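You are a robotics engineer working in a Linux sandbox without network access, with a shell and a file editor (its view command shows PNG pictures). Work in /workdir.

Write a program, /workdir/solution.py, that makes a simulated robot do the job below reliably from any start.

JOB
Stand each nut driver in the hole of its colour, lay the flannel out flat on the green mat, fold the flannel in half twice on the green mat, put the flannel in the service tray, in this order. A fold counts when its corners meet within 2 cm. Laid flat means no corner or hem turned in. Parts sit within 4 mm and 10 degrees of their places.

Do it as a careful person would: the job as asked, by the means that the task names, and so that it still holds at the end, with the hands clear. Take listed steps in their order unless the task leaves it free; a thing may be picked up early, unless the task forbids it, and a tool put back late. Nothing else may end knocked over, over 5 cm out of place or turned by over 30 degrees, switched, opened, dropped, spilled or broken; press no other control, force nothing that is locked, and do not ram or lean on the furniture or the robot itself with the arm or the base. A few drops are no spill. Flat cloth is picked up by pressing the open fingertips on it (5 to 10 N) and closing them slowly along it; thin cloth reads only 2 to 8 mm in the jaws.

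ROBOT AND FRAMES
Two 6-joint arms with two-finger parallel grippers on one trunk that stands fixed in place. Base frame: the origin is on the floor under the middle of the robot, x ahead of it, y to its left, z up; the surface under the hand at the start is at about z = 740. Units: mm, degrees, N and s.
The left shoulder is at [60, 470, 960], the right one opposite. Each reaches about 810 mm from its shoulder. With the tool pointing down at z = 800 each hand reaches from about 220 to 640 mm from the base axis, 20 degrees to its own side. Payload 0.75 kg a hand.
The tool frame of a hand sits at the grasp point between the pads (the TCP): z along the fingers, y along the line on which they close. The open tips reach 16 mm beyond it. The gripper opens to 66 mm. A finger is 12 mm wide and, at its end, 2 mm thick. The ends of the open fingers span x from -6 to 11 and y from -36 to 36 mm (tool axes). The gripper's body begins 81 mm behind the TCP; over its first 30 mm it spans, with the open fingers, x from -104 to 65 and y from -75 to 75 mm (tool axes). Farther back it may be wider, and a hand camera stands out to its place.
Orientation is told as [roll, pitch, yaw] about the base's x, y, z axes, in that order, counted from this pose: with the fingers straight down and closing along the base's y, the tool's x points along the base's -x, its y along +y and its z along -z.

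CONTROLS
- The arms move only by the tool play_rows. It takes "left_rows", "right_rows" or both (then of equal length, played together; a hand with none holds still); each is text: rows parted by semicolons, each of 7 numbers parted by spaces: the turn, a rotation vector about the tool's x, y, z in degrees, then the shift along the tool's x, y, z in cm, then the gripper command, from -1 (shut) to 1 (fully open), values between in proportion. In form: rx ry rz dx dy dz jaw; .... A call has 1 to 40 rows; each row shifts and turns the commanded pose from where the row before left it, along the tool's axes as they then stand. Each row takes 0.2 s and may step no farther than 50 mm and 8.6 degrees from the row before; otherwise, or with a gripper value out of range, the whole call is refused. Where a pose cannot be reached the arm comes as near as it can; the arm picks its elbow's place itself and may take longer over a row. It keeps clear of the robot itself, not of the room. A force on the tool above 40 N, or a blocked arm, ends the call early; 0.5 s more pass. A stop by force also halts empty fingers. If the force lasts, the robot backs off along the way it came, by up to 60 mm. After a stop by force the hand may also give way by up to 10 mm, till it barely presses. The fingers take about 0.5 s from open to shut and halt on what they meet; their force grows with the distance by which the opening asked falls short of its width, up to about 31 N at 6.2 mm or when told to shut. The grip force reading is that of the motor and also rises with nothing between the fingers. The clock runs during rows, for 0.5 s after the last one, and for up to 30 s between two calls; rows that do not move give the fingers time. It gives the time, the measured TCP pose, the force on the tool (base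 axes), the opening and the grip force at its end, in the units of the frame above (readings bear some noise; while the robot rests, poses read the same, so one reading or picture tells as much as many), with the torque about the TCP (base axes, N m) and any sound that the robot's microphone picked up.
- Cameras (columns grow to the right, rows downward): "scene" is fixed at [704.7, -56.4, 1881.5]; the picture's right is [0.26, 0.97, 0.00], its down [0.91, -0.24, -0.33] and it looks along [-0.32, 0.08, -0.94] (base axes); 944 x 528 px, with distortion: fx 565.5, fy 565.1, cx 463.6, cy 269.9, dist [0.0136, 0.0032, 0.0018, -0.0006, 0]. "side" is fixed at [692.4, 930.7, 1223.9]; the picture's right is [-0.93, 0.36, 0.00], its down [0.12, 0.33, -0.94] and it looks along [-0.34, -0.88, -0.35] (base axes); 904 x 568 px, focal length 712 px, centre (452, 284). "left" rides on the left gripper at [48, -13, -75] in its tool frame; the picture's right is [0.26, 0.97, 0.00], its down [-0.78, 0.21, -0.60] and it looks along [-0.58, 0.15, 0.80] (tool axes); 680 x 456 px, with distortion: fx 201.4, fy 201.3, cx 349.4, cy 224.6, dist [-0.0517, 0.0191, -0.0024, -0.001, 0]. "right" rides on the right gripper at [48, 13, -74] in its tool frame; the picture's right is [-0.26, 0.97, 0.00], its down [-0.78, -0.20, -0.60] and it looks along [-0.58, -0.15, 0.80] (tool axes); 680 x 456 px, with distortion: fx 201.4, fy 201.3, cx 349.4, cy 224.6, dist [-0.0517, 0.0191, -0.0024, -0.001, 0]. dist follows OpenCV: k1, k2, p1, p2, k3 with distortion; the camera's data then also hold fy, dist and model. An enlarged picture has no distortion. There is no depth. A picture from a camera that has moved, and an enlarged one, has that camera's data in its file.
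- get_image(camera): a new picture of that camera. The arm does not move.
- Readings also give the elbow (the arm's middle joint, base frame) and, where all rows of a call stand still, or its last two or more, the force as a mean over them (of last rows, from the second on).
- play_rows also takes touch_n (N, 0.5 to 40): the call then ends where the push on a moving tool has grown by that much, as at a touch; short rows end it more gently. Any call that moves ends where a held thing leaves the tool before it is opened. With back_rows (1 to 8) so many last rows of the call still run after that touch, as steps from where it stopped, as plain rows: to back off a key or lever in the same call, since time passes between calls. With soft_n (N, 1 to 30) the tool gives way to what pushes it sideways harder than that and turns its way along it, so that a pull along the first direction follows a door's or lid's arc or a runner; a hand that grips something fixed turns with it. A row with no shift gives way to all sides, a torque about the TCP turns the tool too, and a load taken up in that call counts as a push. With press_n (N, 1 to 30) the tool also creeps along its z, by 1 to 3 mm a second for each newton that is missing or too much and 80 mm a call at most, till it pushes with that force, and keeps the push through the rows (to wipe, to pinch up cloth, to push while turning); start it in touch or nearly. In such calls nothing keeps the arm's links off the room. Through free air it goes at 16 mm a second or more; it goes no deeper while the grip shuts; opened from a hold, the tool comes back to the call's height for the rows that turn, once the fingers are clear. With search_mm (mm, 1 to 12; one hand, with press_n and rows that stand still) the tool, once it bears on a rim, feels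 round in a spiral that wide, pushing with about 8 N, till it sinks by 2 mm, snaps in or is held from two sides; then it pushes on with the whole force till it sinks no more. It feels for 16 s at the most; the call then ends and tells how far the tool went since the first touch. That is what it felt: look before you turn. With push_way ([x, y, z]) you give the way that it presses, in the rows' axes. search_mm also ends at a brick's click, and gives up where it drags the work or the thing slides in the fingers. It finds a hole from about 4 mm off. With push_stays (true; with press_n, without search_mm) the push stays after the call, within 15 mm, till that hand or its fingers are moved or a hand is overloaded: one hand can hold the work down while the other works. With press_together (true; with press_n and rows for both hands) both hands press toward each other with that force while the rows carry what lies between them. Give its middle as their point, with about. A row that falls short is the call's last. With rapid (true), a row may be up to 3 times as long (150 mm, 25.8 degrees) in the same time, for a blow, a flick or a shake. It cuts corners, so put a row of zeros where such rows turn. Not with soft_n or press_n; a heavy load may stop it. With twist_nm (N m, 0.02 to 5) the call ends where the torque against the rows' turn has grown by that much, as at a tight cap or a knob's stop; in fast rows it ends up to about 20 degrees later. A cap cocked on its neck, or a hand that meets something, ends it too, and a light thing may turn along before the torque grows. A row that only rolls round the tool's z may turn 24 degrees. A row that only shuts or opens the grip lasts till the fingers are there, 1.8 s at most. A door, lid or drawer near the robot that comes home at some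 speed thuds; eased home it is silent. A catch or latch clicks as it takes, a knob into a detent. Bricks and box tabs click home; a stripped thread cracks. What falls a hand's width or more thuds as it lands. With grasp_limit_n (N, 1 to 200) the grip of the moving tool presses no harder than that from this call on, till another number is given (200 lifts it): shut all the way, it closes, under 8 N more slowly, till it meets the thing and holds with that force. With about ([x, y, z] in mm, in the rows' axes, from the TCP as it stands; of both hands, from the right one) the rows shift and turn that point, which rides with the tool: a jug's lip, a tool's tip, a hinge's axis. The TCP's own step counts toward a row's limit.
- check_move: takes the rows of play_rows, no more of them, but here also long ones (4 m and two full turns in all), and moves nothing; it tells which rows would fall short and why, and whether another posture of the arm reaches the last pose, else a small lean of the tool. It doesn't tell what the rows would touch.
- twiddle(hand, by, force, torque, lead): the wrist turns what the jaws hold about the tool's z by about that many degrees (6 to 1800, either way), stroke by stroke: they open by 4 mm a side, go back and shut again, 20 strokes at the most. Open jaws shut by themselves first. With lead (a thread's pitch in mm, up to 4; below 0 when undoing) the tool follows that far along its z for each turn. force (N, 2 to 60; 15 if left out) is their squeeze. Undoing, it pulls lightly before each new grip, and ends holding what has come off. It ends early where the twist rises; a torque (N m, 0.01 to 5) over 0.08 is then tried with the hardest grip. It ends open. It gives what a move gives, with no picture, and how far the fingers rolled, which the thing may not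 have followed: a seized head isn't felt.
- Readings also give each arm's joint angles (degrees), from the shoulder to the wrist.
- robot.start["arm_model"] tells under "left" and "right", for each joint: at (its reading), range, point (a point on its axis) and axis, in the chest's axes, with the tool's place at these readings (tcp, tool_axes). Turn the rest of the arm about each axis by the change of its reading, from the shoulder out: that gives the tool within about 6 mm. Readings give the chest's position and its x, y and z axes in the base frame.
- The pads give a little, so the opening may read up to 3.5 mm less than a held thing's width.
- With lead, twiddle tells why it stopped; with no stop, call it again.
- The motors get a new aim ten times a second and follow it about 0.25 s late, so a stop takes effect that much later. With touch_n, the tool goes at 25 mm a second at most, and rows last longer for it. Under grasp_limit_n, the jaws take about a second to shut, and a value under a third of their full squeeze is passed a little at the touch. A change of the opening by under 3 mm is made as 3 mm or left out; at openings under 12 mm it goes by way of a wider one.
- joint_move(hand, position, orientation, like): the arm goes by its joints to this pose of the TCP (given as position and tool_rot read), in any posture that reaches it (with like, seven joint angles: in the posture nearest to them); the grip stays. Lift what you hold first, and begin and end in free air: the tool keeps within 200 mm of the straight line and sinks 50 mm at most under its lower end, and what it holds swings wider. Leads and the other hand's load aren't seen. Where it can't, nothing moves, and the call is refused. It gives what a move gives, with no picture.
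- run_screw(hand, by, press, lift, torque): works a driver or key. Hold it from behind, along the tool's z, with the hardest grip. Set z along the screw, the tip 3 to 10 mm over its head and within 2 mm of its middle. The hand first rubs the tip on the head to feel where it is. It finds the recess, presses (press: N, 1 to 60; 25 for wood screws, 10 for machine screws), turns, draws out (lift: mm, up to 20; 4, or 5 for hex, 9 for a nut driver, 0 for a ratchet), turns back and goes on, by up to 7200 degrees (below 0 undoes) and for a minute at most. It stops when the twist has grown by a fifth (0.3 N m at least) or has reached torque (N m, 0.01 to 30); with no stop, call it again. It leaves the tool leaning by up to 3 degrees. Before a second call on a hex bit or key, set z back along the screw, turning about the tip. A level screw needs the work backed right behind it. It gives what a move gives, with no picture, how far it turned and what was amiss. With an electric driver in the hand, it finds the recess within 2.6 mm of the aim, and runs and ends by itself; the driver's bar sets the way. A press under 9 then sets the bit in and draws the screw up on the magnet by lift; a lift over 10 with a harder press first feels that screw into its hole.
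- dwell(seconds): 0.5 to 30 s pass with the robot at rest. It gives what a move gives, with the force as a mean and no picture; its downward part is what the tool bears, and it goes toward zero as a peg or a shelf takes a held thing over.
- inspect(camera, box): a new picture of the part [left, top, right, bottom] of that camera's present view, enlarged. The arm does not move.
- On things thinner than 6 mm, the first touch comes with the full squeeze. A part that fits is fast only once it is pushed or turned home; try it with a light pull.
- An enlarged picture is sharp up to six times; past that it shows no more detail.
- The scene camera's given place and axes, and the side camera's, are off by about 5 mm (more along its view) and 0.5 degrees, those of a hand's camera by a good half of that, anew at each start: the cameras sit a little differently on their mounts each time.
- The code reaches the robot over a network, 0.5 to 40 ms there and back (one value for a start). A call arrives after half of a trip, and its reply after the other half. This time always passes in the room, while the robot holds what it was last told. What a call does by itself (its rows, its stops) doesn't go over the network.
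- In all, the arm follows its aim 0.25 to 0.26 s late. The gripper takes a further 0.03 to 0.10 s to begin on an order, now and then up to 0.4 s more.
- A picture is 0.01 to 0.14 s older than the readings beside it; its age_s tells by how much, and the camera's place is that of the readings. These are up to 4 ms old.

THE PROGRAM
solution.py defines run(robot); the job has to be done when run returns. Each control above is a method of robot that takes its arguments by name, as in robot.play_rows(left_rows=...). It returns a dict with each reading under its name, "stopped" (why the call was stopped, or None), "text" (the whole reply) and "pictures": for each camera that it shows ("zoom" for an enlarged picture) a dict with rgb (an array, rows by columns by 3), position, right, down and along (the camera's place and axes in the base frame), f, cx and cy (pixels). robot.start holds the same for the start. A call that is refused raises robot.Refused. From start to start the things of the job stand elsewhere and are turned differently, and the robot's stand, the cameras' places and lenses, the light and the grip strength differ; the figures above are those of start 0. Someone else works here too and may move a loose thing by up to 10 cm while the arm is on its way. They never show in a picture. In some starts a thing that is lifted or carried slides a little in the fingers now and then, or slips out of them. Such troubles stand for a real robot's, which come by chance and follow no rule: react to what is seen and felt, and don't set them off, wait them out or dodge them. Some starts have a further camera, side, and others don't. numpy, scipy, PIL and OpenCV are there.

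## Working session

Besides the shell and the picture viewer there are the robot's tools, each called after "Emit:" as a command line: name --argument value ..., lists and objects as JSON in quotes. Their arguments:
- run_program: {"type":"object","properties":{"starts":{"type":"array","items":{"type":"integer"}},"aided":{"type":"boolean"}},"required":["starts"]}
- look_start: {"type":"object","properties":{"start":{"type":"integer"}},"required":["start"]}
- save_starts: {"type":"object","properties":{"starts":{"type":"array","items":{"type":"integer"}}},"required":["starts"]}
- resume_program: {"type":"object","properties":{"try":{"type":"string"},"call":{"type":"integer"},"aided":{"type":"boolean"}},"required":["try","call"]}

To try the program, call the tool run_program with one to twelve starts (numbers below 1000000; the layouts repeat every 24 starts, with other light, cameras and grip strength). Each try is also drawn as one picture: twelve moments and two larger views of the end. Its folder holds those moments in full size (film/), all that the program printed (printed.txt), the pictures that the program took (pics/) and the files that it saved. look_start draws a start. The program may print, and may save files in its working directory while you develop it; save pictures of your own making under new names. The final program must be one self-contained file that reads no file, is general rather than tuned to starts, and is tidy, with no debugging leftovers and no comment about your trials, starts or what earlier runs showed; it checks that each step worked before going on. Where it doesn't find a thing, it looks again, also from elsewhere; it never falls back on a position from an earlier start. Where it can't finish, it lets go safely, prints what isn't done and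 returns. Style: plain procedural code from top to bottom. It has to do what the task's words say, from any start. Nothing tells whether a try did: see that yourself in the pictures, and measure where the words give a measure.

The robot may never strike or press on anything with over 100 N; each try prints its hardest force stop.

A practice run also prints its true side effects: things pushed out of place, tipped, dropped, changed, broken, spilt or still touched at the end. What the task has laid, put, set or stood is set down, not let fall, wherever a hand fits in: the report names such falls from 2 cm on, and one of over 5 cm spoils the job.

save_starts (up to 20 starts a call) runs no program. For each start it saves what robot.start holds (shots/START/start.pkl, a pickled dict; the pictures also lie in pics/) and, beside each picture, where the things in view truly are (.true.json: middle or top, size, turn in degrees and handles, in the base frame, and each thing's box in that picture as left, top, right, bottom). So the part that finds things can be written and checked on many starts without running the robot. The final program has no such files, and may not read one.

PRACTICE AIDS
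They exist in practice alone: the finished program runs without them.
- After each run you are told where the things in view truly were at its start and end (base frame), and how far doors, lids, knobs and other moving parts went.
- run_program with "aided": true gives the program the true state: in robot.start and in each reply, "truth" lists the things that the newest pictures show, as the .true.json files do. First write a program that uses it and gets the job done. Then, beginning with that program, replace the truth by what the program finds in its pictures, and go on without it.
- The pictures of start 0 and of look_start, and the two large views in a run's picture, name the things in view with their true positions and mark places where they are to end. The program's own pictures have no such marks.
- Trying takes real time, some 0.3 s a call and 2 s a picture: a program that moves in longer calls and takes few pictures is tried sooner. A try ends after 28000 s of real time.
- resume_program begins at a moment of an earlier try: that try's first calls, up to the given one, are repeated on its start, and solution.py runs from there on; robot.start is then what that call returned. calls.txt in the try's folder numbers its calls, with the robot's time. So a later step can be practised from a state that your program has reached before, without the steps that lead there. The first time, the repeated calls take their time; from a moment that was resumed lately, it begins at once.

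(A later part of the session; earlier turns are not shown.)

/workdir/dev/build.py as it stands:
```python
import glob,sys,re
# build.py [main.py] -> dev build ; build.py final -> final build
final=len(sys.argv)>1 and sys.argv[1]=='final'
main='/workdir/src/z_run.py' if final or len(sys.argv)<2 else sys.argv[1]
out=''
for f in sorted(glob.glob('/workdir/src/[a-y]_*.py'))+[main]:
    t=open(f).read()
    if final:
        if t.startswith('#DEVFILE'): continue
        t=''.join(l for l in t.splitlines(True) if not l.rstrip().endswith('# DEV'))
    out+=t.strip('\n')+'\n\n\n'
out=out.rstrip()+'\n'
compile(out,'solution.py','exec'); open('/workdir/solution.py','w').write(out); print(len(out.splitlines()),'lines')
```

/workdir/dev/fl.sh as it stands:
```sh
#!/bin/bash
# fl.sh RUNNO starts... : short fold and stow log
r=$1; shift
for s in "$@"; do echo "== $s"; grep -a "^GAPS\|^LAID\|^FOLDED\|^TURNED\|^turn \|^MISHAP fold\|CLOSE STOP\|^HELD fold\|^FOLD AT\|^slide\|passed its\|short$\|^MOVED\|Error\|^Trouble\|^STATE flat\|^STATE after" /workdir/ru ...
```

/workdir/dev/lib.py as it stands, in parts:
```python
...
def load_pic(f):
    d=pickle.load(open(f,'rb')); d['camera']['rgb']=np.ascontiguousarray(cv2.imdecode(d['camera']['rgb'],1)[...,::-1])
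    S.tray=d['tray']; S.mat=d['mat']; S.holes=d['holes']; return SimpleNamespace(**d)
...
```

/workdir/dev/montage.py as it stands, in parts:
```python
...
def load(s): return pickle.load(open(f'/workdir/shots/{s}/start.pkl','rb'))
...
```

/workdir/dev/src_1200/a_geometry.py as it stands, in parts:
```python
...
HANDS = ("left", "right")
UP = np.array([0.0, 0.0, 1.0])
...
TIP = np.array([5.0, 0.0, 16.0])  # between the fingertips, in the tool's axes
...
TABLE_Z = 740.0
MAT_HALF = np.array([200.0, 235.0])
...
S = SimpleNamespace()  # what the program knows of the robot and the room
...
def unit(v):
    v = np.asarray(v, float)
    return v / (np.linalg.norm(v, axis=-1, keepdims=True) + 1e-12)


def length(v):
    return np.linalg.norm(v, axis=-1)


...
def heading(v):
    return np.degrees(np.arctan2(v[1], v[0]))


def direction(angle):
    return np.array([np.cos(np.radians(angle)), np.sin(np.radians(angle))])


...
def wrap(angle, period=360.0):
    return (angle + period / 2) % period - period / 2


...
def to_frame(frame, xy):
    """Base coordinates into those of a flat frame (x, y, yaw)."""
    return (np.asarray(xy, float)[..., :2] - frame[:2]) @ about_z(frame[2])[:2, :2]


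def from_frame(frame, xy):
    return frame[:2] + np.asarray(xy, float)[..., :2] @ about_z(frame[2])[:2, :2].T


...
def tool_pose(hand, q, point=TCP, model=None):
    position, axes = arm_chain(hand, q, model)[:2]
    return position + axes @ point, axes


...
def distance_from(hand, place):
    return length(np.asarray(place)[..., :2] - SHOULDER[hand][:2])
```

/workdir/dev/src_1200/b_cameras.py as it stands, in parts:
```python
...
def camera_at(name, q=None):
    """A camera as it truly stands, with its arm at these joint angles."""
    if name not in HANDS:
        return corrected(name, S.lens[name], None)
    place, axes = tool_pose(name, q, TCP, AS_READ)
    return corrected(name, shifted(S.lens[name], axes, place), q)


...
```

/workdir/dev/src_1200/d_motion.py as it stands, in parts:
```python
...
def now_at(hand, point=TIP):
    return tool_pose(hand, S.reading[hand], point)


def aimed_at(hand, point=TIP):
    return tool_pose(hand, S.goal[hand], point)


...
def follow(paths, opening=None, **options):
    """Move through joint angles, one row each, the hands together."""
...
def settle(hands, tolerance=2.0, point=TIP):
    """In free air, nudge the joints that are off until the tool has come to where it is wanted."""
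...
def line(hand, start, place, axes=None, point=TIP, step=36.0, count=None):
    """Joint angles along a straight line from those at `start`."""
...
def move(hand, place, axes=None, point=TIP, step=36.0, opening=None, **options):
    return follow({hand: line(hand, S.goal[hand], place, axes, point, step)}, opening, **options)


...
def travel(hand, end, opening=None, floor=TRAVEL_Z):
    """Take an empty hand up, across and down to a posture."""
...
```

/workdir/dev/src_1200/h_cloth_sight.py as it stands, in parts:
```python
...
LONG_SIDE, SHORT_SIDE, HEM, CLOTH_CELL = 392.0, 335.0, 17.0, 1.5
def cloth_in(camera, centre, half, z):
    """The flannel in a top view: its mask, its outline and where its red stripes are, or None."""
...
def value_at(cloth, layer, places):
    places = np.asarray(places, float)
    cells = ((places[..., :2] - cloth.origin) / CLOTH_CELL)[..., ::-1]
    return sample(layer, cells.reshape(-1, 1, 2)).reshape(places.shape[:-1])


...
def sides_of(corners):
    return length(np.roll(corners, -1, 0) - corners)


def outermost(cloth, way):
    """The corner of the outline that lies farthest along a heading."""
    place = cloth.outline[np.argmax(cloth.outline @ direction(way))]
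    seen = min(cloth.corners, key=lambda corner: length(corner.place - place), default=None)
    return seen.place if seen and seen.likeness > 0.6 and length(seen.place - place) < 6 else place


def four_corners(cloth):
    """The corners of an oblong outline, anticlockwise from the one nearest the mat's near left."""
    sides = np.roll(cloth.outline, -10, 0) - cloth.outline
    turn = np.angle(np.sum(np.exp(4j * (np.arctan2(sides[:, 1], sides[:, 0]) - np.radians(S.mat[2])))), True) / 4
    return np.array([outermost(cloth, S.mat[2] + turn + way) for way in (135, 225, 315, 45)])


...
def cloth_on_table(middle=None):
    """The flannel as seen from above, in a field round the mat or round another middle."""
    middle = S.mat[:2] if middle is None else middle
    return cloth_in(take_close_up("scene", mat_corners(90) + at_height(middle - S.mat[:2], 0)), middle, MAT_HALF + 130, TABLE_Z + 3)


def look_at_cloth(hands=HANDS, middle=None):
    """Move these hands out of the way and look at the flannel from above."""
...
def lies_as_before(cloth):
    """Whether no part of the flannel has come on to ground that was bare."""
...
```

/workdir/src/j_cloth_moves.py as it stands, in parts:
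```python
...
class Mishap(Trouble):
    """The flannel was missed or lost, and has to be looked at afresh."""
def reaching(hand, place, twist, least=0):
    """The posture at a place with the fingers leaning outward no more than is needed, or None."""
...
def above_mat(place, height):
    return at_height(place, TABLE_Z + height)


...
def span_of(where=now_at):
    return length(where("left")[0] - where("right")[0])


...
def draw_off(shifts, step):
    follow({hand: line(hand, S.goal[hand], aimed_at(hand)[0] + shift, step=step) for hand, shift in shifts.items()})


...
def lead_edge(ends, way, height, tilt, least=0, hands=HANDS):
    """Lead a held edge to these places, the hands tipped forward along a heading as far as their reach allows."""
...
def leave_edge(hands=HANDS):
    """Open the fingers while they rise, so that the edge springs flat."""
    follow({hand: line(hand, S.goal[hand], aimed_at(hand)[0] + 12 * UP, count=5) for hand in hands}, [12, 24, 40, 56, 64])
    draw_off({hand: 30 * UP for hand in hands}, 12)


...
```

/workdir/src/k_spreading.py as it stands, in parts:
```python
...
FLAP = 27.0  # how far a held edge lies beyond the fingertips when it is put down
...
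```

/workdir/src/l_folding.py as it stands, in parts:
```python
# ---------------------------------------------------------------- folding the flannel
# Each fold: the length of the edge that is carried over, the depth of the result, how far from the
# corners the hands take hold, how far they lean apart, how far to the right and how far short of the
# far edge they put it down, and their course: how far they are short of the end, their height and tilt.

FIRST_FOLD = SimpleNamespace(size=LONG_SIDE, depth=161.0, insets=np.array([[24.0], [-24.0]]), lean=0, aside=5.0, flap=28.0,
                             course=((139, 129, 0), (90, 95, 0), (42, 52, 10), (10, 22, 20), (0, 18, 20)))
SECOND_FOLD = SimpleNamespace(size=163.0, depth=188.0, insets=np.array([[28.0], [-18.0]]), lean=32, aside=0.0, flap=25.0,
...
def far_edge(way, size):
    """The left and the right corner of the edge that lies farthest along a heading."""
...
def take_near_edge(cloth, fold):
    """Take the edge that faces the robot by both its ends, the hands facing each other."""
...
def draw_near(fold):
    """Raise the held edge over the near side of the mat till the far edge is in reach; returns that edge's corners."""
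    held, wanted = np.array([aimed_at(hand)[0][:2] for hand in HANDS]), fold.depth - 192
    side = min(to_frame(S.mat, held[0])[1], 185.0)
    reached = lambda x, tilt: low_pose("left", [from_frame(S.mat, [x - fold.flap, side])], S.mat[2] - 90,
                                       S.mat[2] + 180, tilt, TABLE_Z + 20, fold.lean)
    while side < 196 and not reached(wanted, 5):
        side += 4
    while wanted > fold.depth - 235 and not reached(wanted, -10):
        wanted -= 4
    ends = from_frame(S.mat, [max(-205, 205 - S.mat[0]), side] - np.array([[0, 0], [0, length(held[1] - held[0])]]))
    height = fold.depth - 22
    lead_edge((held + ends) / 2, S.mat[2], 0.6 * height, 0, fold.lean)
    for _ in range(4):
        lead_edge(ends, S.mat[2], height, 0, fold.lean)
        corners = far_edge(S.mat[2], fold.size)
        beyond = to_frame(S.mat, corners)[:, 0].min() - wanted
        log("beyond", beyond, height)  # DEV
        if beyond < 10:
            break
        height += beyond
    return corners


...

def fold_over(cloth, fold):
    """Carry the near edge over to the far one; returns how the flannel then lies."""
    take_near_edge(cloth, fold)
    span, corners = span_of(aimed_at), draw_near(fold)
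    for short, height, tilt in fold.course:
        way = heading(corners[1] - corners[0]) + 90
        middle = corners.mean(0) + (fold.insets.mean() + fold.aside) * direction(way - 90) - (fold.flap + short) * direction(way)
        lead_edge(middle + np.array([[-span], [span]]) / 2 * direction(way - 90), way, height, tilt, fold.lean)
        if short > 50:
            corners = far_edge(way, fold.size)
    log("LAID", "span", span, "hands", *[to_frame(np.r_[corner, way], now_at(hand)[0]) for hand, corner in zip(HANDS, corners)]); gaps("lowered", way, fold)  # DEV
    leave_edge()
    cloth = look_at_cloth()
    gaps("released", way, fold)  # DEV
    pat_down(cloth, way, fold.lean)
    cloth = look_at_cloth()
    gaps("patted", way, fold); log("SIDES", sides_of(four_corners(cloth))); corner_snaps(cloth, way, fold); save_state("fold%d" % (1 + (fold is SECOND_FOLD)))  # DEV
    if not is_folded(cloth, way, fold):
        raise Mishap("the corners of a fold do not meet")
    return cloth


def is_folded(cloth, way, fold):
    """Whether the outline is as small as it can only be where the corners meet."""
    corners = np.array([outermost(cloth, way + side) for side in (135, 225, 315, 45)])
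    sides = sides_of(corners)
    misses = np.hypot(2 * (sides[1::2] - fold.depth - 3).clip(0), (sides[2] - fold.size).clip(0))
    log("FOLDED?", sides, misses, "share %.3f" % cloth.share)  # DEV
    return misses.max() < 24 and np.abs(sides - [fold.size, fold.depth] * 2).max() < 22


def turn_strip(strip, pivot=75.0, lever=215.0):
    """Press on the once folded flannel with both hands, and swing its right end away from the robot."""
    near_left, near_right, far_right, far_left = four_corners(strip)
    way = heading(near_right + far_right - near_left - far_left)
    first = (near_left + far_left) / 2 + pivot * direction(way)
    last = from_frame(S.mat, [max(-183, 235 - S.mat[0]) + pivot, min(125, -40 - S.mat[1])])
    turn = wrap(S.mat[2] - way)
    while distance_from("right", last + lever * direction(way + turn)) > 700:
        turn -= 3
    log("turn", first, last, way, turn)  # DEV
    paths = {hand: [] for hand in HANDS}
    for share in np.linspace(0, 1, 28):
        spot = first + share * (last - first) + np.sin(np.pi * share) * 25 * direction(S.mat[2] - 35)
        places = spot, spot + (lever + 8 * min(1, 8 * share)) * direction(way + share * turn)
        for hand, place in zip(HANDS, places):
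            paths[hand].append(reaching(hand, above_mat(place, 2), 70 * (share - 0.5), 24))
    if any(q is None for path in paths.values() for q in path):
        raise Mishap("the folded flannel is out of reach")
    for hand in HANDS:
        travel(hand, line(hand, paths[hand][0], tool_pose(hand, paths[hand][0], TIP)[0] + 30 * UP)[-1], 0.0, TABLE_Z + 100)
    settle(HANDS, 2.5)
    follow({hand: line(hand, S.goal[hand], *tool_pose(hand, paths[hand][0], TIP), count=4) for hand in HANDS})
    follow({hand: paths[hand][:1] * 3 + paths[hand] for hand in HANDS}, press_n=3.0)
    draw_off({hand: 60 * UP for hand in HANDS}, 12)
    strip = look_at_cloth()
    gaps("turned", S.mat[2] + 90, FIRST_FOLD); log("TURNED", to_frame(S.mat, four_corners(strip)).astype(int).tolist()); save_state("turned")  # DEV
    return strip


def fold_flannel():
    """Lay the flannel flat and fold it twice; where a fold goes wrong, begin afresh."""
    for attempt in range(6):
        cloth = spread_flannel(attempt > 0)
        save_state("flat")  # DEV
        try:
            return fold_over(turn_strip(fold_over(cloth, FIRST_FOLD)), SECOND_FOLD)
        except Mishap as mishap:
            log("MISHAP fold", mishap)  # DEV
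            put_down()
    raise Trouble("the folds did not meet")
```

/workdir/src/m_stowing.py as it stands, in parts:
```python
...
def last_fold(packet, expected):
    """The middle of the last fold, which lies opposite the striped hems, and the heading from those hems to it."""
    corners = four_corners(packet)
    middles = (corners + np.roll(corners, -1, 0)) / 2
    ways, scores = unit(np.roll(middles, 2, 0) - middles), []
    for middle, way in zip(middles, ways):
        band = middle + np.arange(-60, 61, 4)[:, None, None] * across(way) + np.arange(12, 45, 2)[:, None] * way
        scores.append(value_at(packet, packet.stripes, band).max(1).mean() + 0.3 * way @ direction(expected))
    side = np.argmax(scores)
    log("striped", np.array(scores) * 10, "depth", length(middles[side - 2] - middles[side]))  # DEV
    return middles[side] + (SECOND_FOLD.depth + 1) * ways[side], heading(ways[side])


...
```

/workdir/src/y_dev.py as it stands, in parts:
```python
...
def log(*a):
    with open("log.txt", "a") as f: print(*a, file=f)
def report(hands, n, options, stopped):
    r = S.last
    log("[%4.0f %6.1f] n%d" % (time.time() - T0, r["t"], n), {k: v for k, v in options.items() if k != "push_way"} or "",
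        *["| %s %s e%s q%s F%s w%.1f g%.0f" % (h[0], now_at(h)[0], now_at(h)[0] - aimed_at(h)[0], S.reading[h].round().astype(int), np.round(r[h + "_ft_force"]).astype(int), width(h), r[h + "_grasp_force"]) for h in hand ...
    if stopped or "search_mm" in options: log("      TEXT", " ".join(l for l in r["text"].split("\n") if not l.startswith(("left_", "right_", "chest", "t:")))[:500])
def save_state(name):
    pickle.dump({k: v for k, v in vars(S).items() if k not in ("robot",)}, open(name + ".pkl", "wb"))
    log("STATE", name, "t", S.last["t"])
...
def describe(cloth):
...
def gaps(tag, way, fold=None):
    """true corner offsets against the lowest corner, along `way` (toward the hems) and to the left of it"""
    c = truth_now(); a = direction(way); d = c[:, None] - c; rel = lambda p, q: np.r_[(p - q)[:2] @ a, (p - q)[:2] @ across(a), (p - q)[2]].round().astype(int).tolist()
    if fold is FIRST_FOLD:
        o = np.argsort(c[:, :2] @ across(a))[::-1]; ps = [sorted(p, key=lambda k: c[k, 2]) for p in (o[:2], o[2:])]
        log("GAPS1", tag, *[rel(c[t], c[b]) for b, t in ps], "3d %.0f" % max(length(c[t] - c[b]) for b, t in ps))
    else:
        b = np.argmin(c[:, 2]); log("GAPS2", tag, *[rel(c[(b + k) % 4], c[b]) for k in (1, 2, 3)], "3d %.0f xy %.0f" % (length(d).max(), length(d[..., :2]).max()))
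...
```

View /workdir/runs/090_start29/film.png

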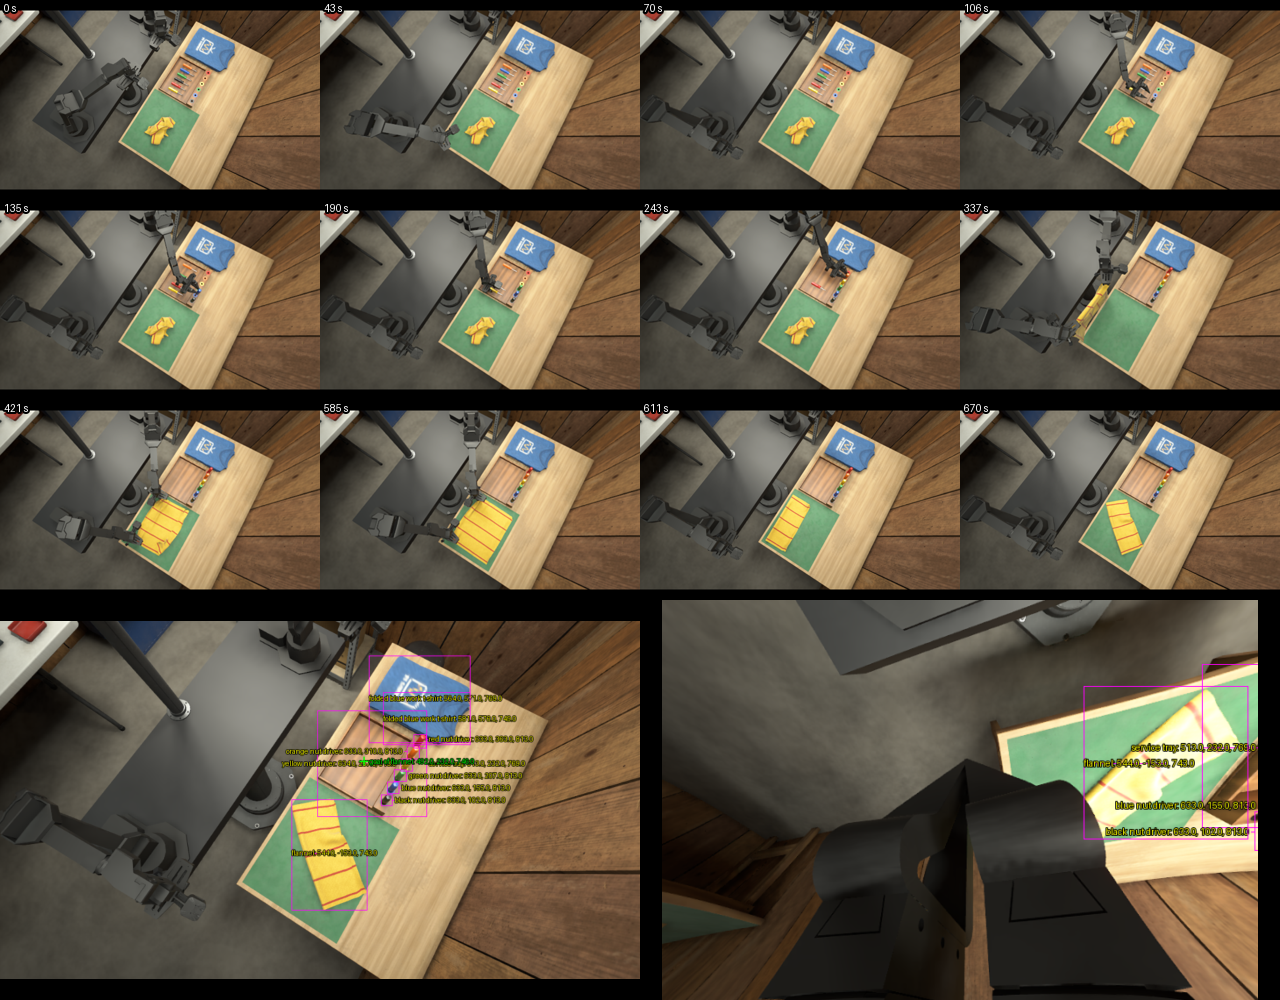

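```bash
cd /workdir; grep -a "655.4" runs/090_start29/calls.txt | cut -c1-300; ls runs/090_start29 | head -30; grep -ah "TEXT" runs/0[4-8]*/log.txt | grep -a -i "short" | cut -c1-330 | sed 's/[0-9.]\+/N/g' | sort | uniq -c | sort -rn | head -8
```

```text
394 655.4 s play_rows
c058_scenez.pkl
c059_scenez.pkl
c060_leftz.pkl
c061_rightz.pkl
c062_scenez.pkl
c063_scenez.pkl
c064_scenez.pkl
c065_scenez.pkl
c066_scenez.pkl
c067_scenez.pkl
c068_scenez.pkl
c069_scenez.pkl
c070_scenez.pkl
calls.txt
film
film.png
fold1.pkl
h060_left.jpg
h061_right.jpg
h068_top.jpg
h069_top.jpg
log.txt
pics
printed.txt
solution.py
turned.pkl
v058.jpg
v062.jpg
v063.jpg
v064.jpg
     13       TEXT left hand out of reach, approached as far as the arm can: row N (row N: the arm can't take that pose from this posture; short by N mm and N degrees) left joints allow a turn about the tool's z of: [N, -N] right joints allow a turn about the tool's z of: [N, -N]
      8       TEXT right hand out of reach, approached as far as the arm can: row N (row N: the arm would meet the robot's body; short by N mm and N degrees) right joints allow a turn about the tool's z of: [N, -N]
      5       TEXT left hand out of reach, approached as far as the arm can: row N (row N: the arm can't take that pose from this posture; short by N mm and N degrees) left joints allow a turn about the tool's z of: [N, -N]
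      2       TEXT right hand out of reach, approached as far as the arm can: row N (row N: the arm would meet the robot's body; short by N mm and N degrees) left joints allow a turn about the tool's z of: [N, -N] right joints allow a turn about the tool's z of: [N, N] stops so far: N
      2       TEXT right hand out of reach, approached as far as the arm can: row N (row N: the arm can't take that pose from this posture; short by N mm and N degrees) right joints allow a turn about the tool's z of: [N, -N]
      2       TEXT left hand out of reach, approached as far as the arm can: row N (row N: the arm would meet the robot's body; short by N mm and N degrees) left joints allow a turn about the tool's z of: [N, -N]
      1       TEXT right hand out of reach, approached as far as the arm can: row N (row N: the arm would meet the robot's body; short by N mm and N degrees) right joints allow a turn about the tool's z of: [N, N] stops so far: N
      1       TEXT right hand out of reach, approached as far as the arm can: row N (row N: the arm would meet the robot's body; short by N mm and N degrees) left joints allow a turn about the tool's z of: [N, -N] right joints allow a turn about the tool's z of: [N, N] stops so far: N, the hardest at N N
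```

```bash
cd /workdir; python3 - <<'E'
p='/workdir/src/l_folding.py'; t=open(p).read()
a=t.index('# Each fold'); b=t.index('PATS =')
t=t[:a]+'''# Each fold: the length of the edge that is carried over, the depth of the result, how far from the
# corners the hands take hold, how far they lean apart, and how far to the right they put the edge down.

FIRST_FOLD = SimpleNamespace(size=LONG_SIDE, depth=161.0, insets=np.array([[24.0], [-24.0]]), lean=0, aside=4.0)
SECOND_FOLD = SimpleNamespace(size=163.0, depth=188.0, insets=np.array([[28.0], [-18.0]]), lean=32, aside=0.0)
'''+t[b:]
t=t.replace("[x - fold.flap, side]","[x - FLAP, side]")
a=t.index('def fold_over'); b=t.index('    leave_edge()')
t=t[:a]+'''def depths_of(cloth, corners, way):
    """At both corners of the far edge, how far it is back to the fold; None if too much of that is hidden."""
    lanes, steps = np.linspace(0.08, 0.92, 22), np.arange(-30.0, 270.0)
    starts, back = corners[0] + lanes[:, None] * (corners[1] - corners[0]), -direction(way)
    inside = value_at(cloth, cloth.mask, starts[:, None] + steps[:, None] * back) > 0.5
    ends = np.stack([steps[inside.argmax(1)], steps[::-1][inside[:, ::-1].argmax(1)]], -1)
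    beyond = starts[:, None] + (ends + [-7, 7])[..., None] * back
    seen = (value_at(cloth, cloth.ground.astype(np.float32), beyond) > 0.5).all(1) & inside.any(1)
    if seen.sum() < 4:
        return None
    eye = camera_at("scene")["position"]
    depths = np.ptp(ends, axis=1) + 1 - 5 * np.abs((eye[:2] - beyond[:, 1]) @ back) / (eye[2] - TABLE_Z)
    log("DEPTHS", np.where(seen, depths, 0).round().astype(int))  # DEV
    return np.polyval(np.polyfit(lanes[seen], depths[seen], int(np.ptp(lanes[seen]) > 0.35)), [0.08, 0.92])


def lay_over(fold):
    """Lead the held edge over to the far one; returns the heading of that move.

    How much cloth the fingers hold varies, so the fold is rolled to its place by sight while the edge is still high.
    """
    span, corners, flaps = span_of(aimed_at), draw_near(fold), np.full((2, 1), FLAP + 6)

    def lead(short, height, tilt):
        way = heading(corners[1] - corners[0]) + 90
        ends = corners.mean(0) + (fold.insets.mean() + fold.aside + np.array([[-span], [span]]) / 2) * direction(way - 90)
        lead_edge(ends - (flaps + short) * direction(way), way, height, tilt, fold.lean)
        return way

    for short, height in ((fold.depth - 22, fold.depth - 18), (90, 110)):
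        corners = far_edge(lead(short, height, 0), fold.size)
    for _ in range(3):
        way, cloth = lead(42, 66, 10), cloth_on_table()
        describe(cloth)  # DEV
        depths = cloth and depths_of(cloth, corners, way)
        log("ROLL", depths, flaps.ravel()); gaps("high", way, fold)  # DEV
        if depths is None or depths.max() < fold.depth + 2:
            break
        flaps = np.maximum(flaps - np.clip(1.8 * (depths[:, None] - fold.depth), 0, 16), 4)
    lead(10, 30, 20)
    return lead(0, 19, 20)


def fold_over(cloth, fold):
    """Carry the near edge over to the far one; returns how the flannel then lies."""
    take_near_edge(cloth, fold)
    way = lay_over(fold)
    gaps("lowered", way, fold)  # DEV
'''+t[b:]
a=t.index('def is_folded'); b=t.index('def fold_flannel')
t=t[:a]+'''def is_folded(cloth, way, fold):
    """Whether the outline is as small as it can only be where the corners meet."""
    corners = np.array([outermost(cloth, way + side) for side in (135, 225, 315, 45)])
    sides, depths = sides_of(corners), depths_of(cloth, corners[:1:-1], way)
    log("FOLDED?", sides, depths, "share %.3f" % cloth.share)  # DEV
    return depths is not None and depths.max() < fold.depth + 16 and np.abs(sides - [fold.size, fold.depth] * 2).max() < 24


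def strip_axis(strip):
    """The middle of a strip's left or near end, and the heading from there to its other end."""
    corners = four_corners(strip)
    middles = (corners + np.roll(corners, -1, 0)) / 2
    axes = np.roll(middles, 2, 0) - middles
    side = np.argmax(length(axes) + 10 * unit(axes) @ direction(S.mat[2] - 45))
    return middles[side], heading(axes[side])


def turn_strip(strip, pivot=75.0, lever=215.0):
    """Press on the once folded flannel with both hands, and swing its right end away from the robot."""
    last = from_frame(S.mat, [max(-183, 235 - S.mat[0]) + pivot, min(125, -40 - S.mat[1])])
    wanted = S.mat[2]
    while distance_from("right", last + lever * direction(wanted)) > 700:
        wanted -= 3
    for _ in range(3):
        end, way = strip_axis(strip)
        first, turn = end + pivot * direction(way), wrap(wanted - way)
        log("turn", first, last, way, turn)  # DEV
        if abs(turn) < 14 and length(last - first) < 40:
            break
        paths, shares = {hand: [] for hand in HANDS}, np.linspace(0, 1, int(max(abs(turn) / 3.3, length(last - first) / 10)) + 2)
        for share in shares:
            spot = first + share * (last - first) + np.sin(np.pi * share) * turn / 3.6 * direction(S.mat[2] - 35)
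            places = spot, spot + (lever + 8 * min(1, 8 * share)) * direction(way + share * turn)
            for hand, place in zip(HANDS, places):
                q = reaching(hand, above_mat(place, -10), 0.8 * turn * (share - 0.5), 24)
                if q is None:
                    raise Mishap("the folded flannel is out of reach")
                paths[hand].append(line(hand, q, above_mat(place, 2))[-1])
        for hand in HANDS:
            travel(hand, line(hand, paths[hand][0], tool_pose(hand, paths[hand][0], TIP)[0] + 30 * UP)[-1], 0.0, TABLE_Z + 100)
        settle(HANDS, 2.5)
        if lies_as_before(strip):
            follow({hand: line(hand, S.goal[hand], *tool_pose(hand, paths[hand][0], TIP), count=4) for hand in HANDS})
            follow({hand: paths[hand][:1] * 3 + paths[hand] for hand in HANDS}, press_n=3.0)
            draw_off({hand: 60 * UP for hand in HANDS}, 12)
        strip = look_at_cloth()
        gaps("turned", S.mat[2] + 90, FIRST_FOLD); log("TURNED", to_frame(S.mat, four_corners(strip)).astype(int).tolist()); save_state("turned")  # DEV
    return strip


'''+t[b:]
open(p,'w').write(t)
p='/workdir/src/y_dev.py'; t=open(p).read()
t=t.replace('''    if stopped or "search_mm" in options:''','''    if stopped or "press_n" in options and any(length(now_at(h)[0] - aimed_at(h)[0]) > 22 for h in hands):''')
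open(p,'w').write(t)
E
cat > dev/t47.py <<'E'
exec(open('/workdir/dev/lib.py').read())
import sys
for run,st,ks,way in (('090_start29','fold1',(65,66,67),0),):
    vars(S).update(pickle.load(open(f'/workdir/runs/{run}/{st}.pkl','rb')))
    for k in ks:
        cam=load_pic(glob.glob(f'/workdir/runs/{run}/c{k:03d}_scenez.pkl')[0])
        cam=cam['camera'] if 'camera' in cam else cam
        cloth=cloth_in(cam,S.mat[:2],MAT_HALF+130,TABLE_Z+3)
        corners=np.array([outermost(cloth,way+s) for s in (45,-45)]); w=heading(corners[1]-corners[0])+90
        print(k,corners.ravel(),depths_of(cloth,corners,w), strip_axis(cloth))
E
cat dev/lib.py | head -20; python3 dev/t47.py; tail -3 log.txt
```

```text
import glob, json, sys
import os; os.path.exists("/workdir/dev/v.jpg") and os.remove("/workdir/dev/v.jpg")
for f in sorted(glob.glob('/workdir/src/[a-y]_*.py')): exec(compile(open(f).read(), f, 'exec'))
np.set_printoptions(precision=1, suppress=True, linewidth=200)
def read_pose0(r,h): return np.array(r[h+'_position'],float), Rotation.from_euler('xyz',r[h+'_tool_rot'],degrees=True).as_matrix()@FINGERS_DOWN
def blank(st):
    S.offset={h:np.zeros(6) for h in HANDS}; S.mount={n:np.zeros(6) for n in HANDS+('scene',)}
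    S.scene_place=st['pictures']['scene']['position']; S.tray=None; S.work_centre=np.array([450.,0]); S.holes={}
    S.lens_place={}
    for h in HANDS:
        p,R=read_pose0(st,h); S.lens_place[h]=R.T@(st['pictures'][h]['position']-p)
def truth_of(s):
    tj=json.load(open(f'/workdir/shots/{s}/pics/000_scene.true.json'))['things']
    T=np.array([o for o in tj if o['name']=='service tray' and 'centre' in o][0]['centre']); return T,np.array([T[0]+27,T[1]-410,740.])
def blank(st):
    class R: start=st
    begin(R)

def load_pic(f):
    d=pickle.load(open(f,'rb')); d['camera']['rgb']=np.ascontiguousarray(cv2.imdecode(d['camera']['rgb'],1)[...,::-1])Traceback (most recent call last):
  File "/workdir/dev/t47.py", line 7, in <module>
    cam=cam['camera'] if 'camera' in cam else cam
                         ^^^^^^^^^^^^^^^
TypeError: argument of type 'types.SimpleNamespace' is not iterable
tail: cannot open 'log.txt' for reading: No such file or directory
```

```bash
cd /workdir; sed -i "s/cam=cam\['camera'\] if 'camera' in cam else cam/cam=cam.camera/" dev/t47.py; python3 dev/t47.py; tail -3 log.txt; rm -f log.txt
```

```text
65 [ 508.2   -0.2  526.3 -388.8] [164.8 195.5] (array([440.8,  -8.9]), np.float64(-87.61982947557145))
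66 [ 508.1    1.3  533.  -386.7] [168.9 170. ] (array([431.6,   2.7]), np.float64(-87.74913404786122))
67 [ 518.7   -6.4  534.2 -386.9] [169.1 170.5] (array([438.9,  -1.3]), np.float64(-88.5996549655771))
DEPTHS [  0   0   0   0   0 171 173 174 176 179 182 182 183 184 182   0   0   0   0   0   0   0]
DEPTHS [169 169 168 168 167 169 167 169 169 169 171 171 171 172 172 170 170 170 168 169 169 167]
DEPTHS [169 168 169 169 168 169 168 170 170 170 170 170 172 171 172 170 168 171 170 170 168 170]
```

```bash
cd /workdir; cat > dev/t47.py <<'E'
exec(open('/workdir/dev/lib.py').read())
import sys
for run in sys.argv[1:]:
    st=sorted(glob.glob(f'/workdir/runs/{run}/fold*.pkl'))[-1]
    vars(S).update(pickle.load(open(st,'rb')))
    for f in sorted(glob.glob(f'/workdir/runs/{run}/c*_scenez.pkl')):
        d=load_pic(f); t=[o for o in (d.truth or []) if o['name']=='flannel' and 'own_corners' in o]
        if not t or t[0]['top_z']>800 or t[0]['lies_open']>0.6 or d.camera['f']>1800: continue
        c=np.array(t[0]['own_corners']); cloth=cloth_in(d.camera,S.mat[:2],MAT_HALF+130,TABLE_Z+3)
        corners=np.array([outermost(cloth,s) for s in (45,-45)]); w=heading(corners[1]-corners[0])+90
        fr=np.r_[corners[0],w]
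        print(run,f[-15:-11],int(d.t),'size %.0f'%length(corners[1]-corners[0]),depths_of(cloth,corners,w),np.c_[to_frame(fr,c),c[:,2]-740].round().astype(int).tolist())
E
python3 dev/t47.py 072_start1 073_start1 079_start1 2>&1 | cut -c1-170; rm -f log.txt
```

```text
Traceback (most recent call last):
  File "/workdir/dev/t47.py", line 4, in <module>
    st=sorted(glob.glob(f'/workdir/runs/{run}/fold*.pkl'))[-1]
       ~~~~~~~~~~~~~~~~~~~~~~~~~~~~~~~~~~~~~~~~~~~~~~~~~~~^^^^
IndexError: list index out of range
```

```bash
cd /workdir; python3 dev/t47.py 073_start1 079_start1 2>&1 | cut -c1-170; rm -f log.txt
```

```text
073_start1 c052 341 size 328 [162.5 171. ] [[43, -376, 7], [-1, 12, 1], [-35, 5, 21], [-4, -373, 24]]
073_start1 c053 341 size 328 [163.3 170.1] [[43, -376, 7], [0, 12, 1], [-35, 5, 21], [-4, -374, 24]]
073_start1 c054 346 size 338 [164.6 168.1] [[38, -381, 1], [6, 9, 1], [4, 5, 3], [34, -376, 17]]
073_start1 c055 367 size 389 [165.5 166.7] [[0, -393, 1], [-2, 2, 1], [1, -3, 5], [-1, -388, 15]]
073_start1 c056 367 size 389 [165.  165.8] [[0, -394, 1], [-1, 1, 1], [1, -4, 5], [-1, -389, 15]]
073_start1 c057 367 size 388 [165.4 166.3] [[0, -393, 1], [-2, 2, 1], [0, -3, 5], [-1, -388, 15]]
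073_start1 c058 400 size 160 None [[2, 1, 1], [-369, 18, 1], [-372, 18, 4], [-2, 0, 16]]
073_start1 c059 411 size 160 None [[3, 0, 1], [-369, 19, 1], [-371, 20, 4], [-2, -1, 16]]
073_start1 c068 433 size 95 [199.  198.5] [[1, 1, 1], [-53, -9, 22], [-49, -4, 30], [-2, -2, 15]]
073_start1 c069 443 size 110 [198.8 197.4] [[14, -4, 1], [-2, -10, 22], [14, -8, 9], [10, -1, 8]]
073_start1 c070 465 size 164 [197.5 194.5] [[2, -1, 1], [-10, -6, 16], [2, -5, 8], [-2, 1, 8]]
073_start1 c072 465 size 166 [197.1 194.3] [[2, -2, 1], [-10, -7, 16], [2, -6, 8], [-2, 0, 8]]
079_start1 c052 340 size 294 [167.2 167.6] [[47, -343, 7], [-6, 45, 1], [-41, 38, 17], [3, -344, 22]]
079_start1 c053 340 size 292 [167.1 168.5] [[44, -343, 7], [-5, 45, 1], [-41, 37, 16], [2, -344, 22]]
079_start1 c054 342 size 305 [158.1 173.6] [[32, -359, 6], [-3, 32, 1], [-28, 27, 14], [-2, -356, 18]]
079_start1 c055 344 size 319 [168.8 171.8] [[44, -360, 1], [-6, 27, 1], [-3, 28, 16], [44, -359, 15]]
079_start1 c056 365 size 391 [169.8 167.4] [[1, -395, 1], [-10, -3, 1], [0, -4, 2], [-1, -392, 16]]
079_start1 c057 365 size 390 [168.5 166.8] [[1, -392, 1], [-11, -1, 1], [-1, -1, 2], [-1, -389, 16]]
079_start1 c058 365 size 389 [169.7 167.1] [[0, -393, 1], [-10, -2, 1], [0, -2, 2], [-2, -390, 16]]
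079_start1 c059 398 size 161 None [[3, 1, 1], [-379, 18, 1], [-379, 27, 3], [0, -2, 17]]
079_start1 c060 410 size 158 None [[2, 2, 1], [-379, 17, 1], [-379, 26, 3], [0, -1, 17]]
079_start1 c069 430 size 94 [194.3 196.9] [[5, -2, 1], [-43, -14, 20], [-41, -4, 26], [2, -4, 16]]
079_start1 c070 432 size 169 [135.7 299.9] [[2, 0, 1], [-35, -27, 10], [-40, -18, 19], [0, 0, 13]]
079_start1 c071 434 size 154 [183.5 228.2] [[-2, 12, 1], [-12, -7, 24], [1, 7, 11], [-4, 13, 9]]
079_start1 c072 457 size 165 [193.9 197. ] [[-2, -5, 1], [-13, -20, 22], [0, -9, 10], [-3, -3, 9]]
079_start1 c074 457 size 167 [194.4 196.4] [[-3, -5, 1], [-14, -20, 22], [-1, -9, 10], [-4, -3, 9]]
079_start1 c075 457 size 168 [194.2 196.6] [[-1, -6, 1], [-13, -20, 22], [0, -10, 10], [-2, -4, 9]]
079_start1 c076 464 size 167 [197.1 197.1] [[-1, -4, 1], [-13, -19, 22], [0, -8, 10], [-2, -2, 9]]
079_start1 c077 479 size 193 [167.1 172.2] [[-6, -196, 1], [-21, -183, 22], [-11, -196, 10], [-4, -195, 9]]
079_start1 c078 488 size 192 [168.1 171.6] [[-6, -195, 1], [-21, -182, 22], [-11, -195, 10], [-4, -194, 9]]
079_start1 c079 508 size 69 [159.4 159.7] [[6, -79, 24], [-4, -39, 41], [1, -55, 27], [6, -59, 28]]
079_start1 c080 508 size 68 [158.1 161.4] [[6, -79, 24], [-4, -39, 41], [0, -55, 27], [6, -59, 28]]
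```

```bash
cd /workdir; sed -i 's/size=LONG_SIDE, depth=161.0/size=LONG_SIDE, depth=165.0/; s/size=163.0, depth=188.0/size=165.0, depth=193.0/; s/wanted = np.array(\[aimed_at(hand)\[0\]\[:2\] for hand in HANDS\]), fold.depth - 192/wanted = np.array([aimed_at(hand)[0][:2] for hand in HANDS]), fold.depth - 195/; s/while wanted > fold.depth - 235/while wanted > fold.depth - 239/; s/height = fold.depth - 22/height = fold.depth - 26/; s/((fold.depth - 22, fold.depth - 18), (90, 110))/((fold.depth - 30, fold.depth - 22), (90, 110))/' src/l_folding.py; sed -i 's/(SECOND_FOLD.depth + 1)/(SECOND_FOLD.depth - 4)/' src/m_stowing.py; sed -i 's/+ 900/+ 700/' src/z_run.py; sed -i 's/\^GAPS\\|/^GAPS\\|^ROLL\\|/' dev/fl.sh; grep -n "depth" src/l_folding.py | head -20; python3 dev/build.py
```

```text
2:# Each fold: the length of the edge that is carried over, the depth of the result, how far from the
5:FIRST_FOLD = SimpleNamespace(size=LONG_SIDE, depth=165.0, insets=np.array([[24.0], [-24.0]]), lean=0, aside=4.0)
6:SECOND_FOLD = SimpleNamespace(size=165.0, depth=193.0, insets=np.array([[28.0], [-18.0]]), lean=32, aside=0.0)
39:    held, wanted = np.array([aimed_at(hand)[0][:2] for hand in HANDS]), fold.depth - 195
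45:    while wanted > fold.depth - 239 and not reached(wanted, -10):
48:    height = fold.depth - 26
79:def depths_of(cloth, corners, way):
90:    depths = np.ptp(ends, axis=1) + 1 - 5 * np.abs((eye[:2] - beyond[:, 1]) @ back) / (eye[2] - TABLE_Z)
91:    log("DEPTHS", np.where(seen, depths, 0).round().astype(int))  # DEV
92:    return np.polyval(np.polyfit(lanes[seen], depths[seen], int(np.ptp(lanes[seen]) > 0.35)), [0.08, 0.92])
108:    for short, height in ((fold.depth - 30, fold.depth - 22), (90, 110)):
113:        depths = cloth and depths_of(cloth, corners, way)
114:        log("ROLL", depths, flaps.ravel()); gaps("high", way, fold)  # DEV
115:        if depths is None or depths.max() < fold.depth + 2:
117:        flaps = np.maximum(flaps - np.clip(1.8 * (depths[:, None] - fold.depth), 0, 16), 4)
141:    sides, depths = sides_of(corners), depths_of(cloth, corners[:1:-1], way)
142:    log("FOLDED?", sides, depths, "share %.3f" % cloth.share)  # DEV
143:    return depths is not None and depths.max() < fold.depth + 16 and np.abs(sides - [fold.size, fold.depth] * 2).max() < 24
2437 lines
```

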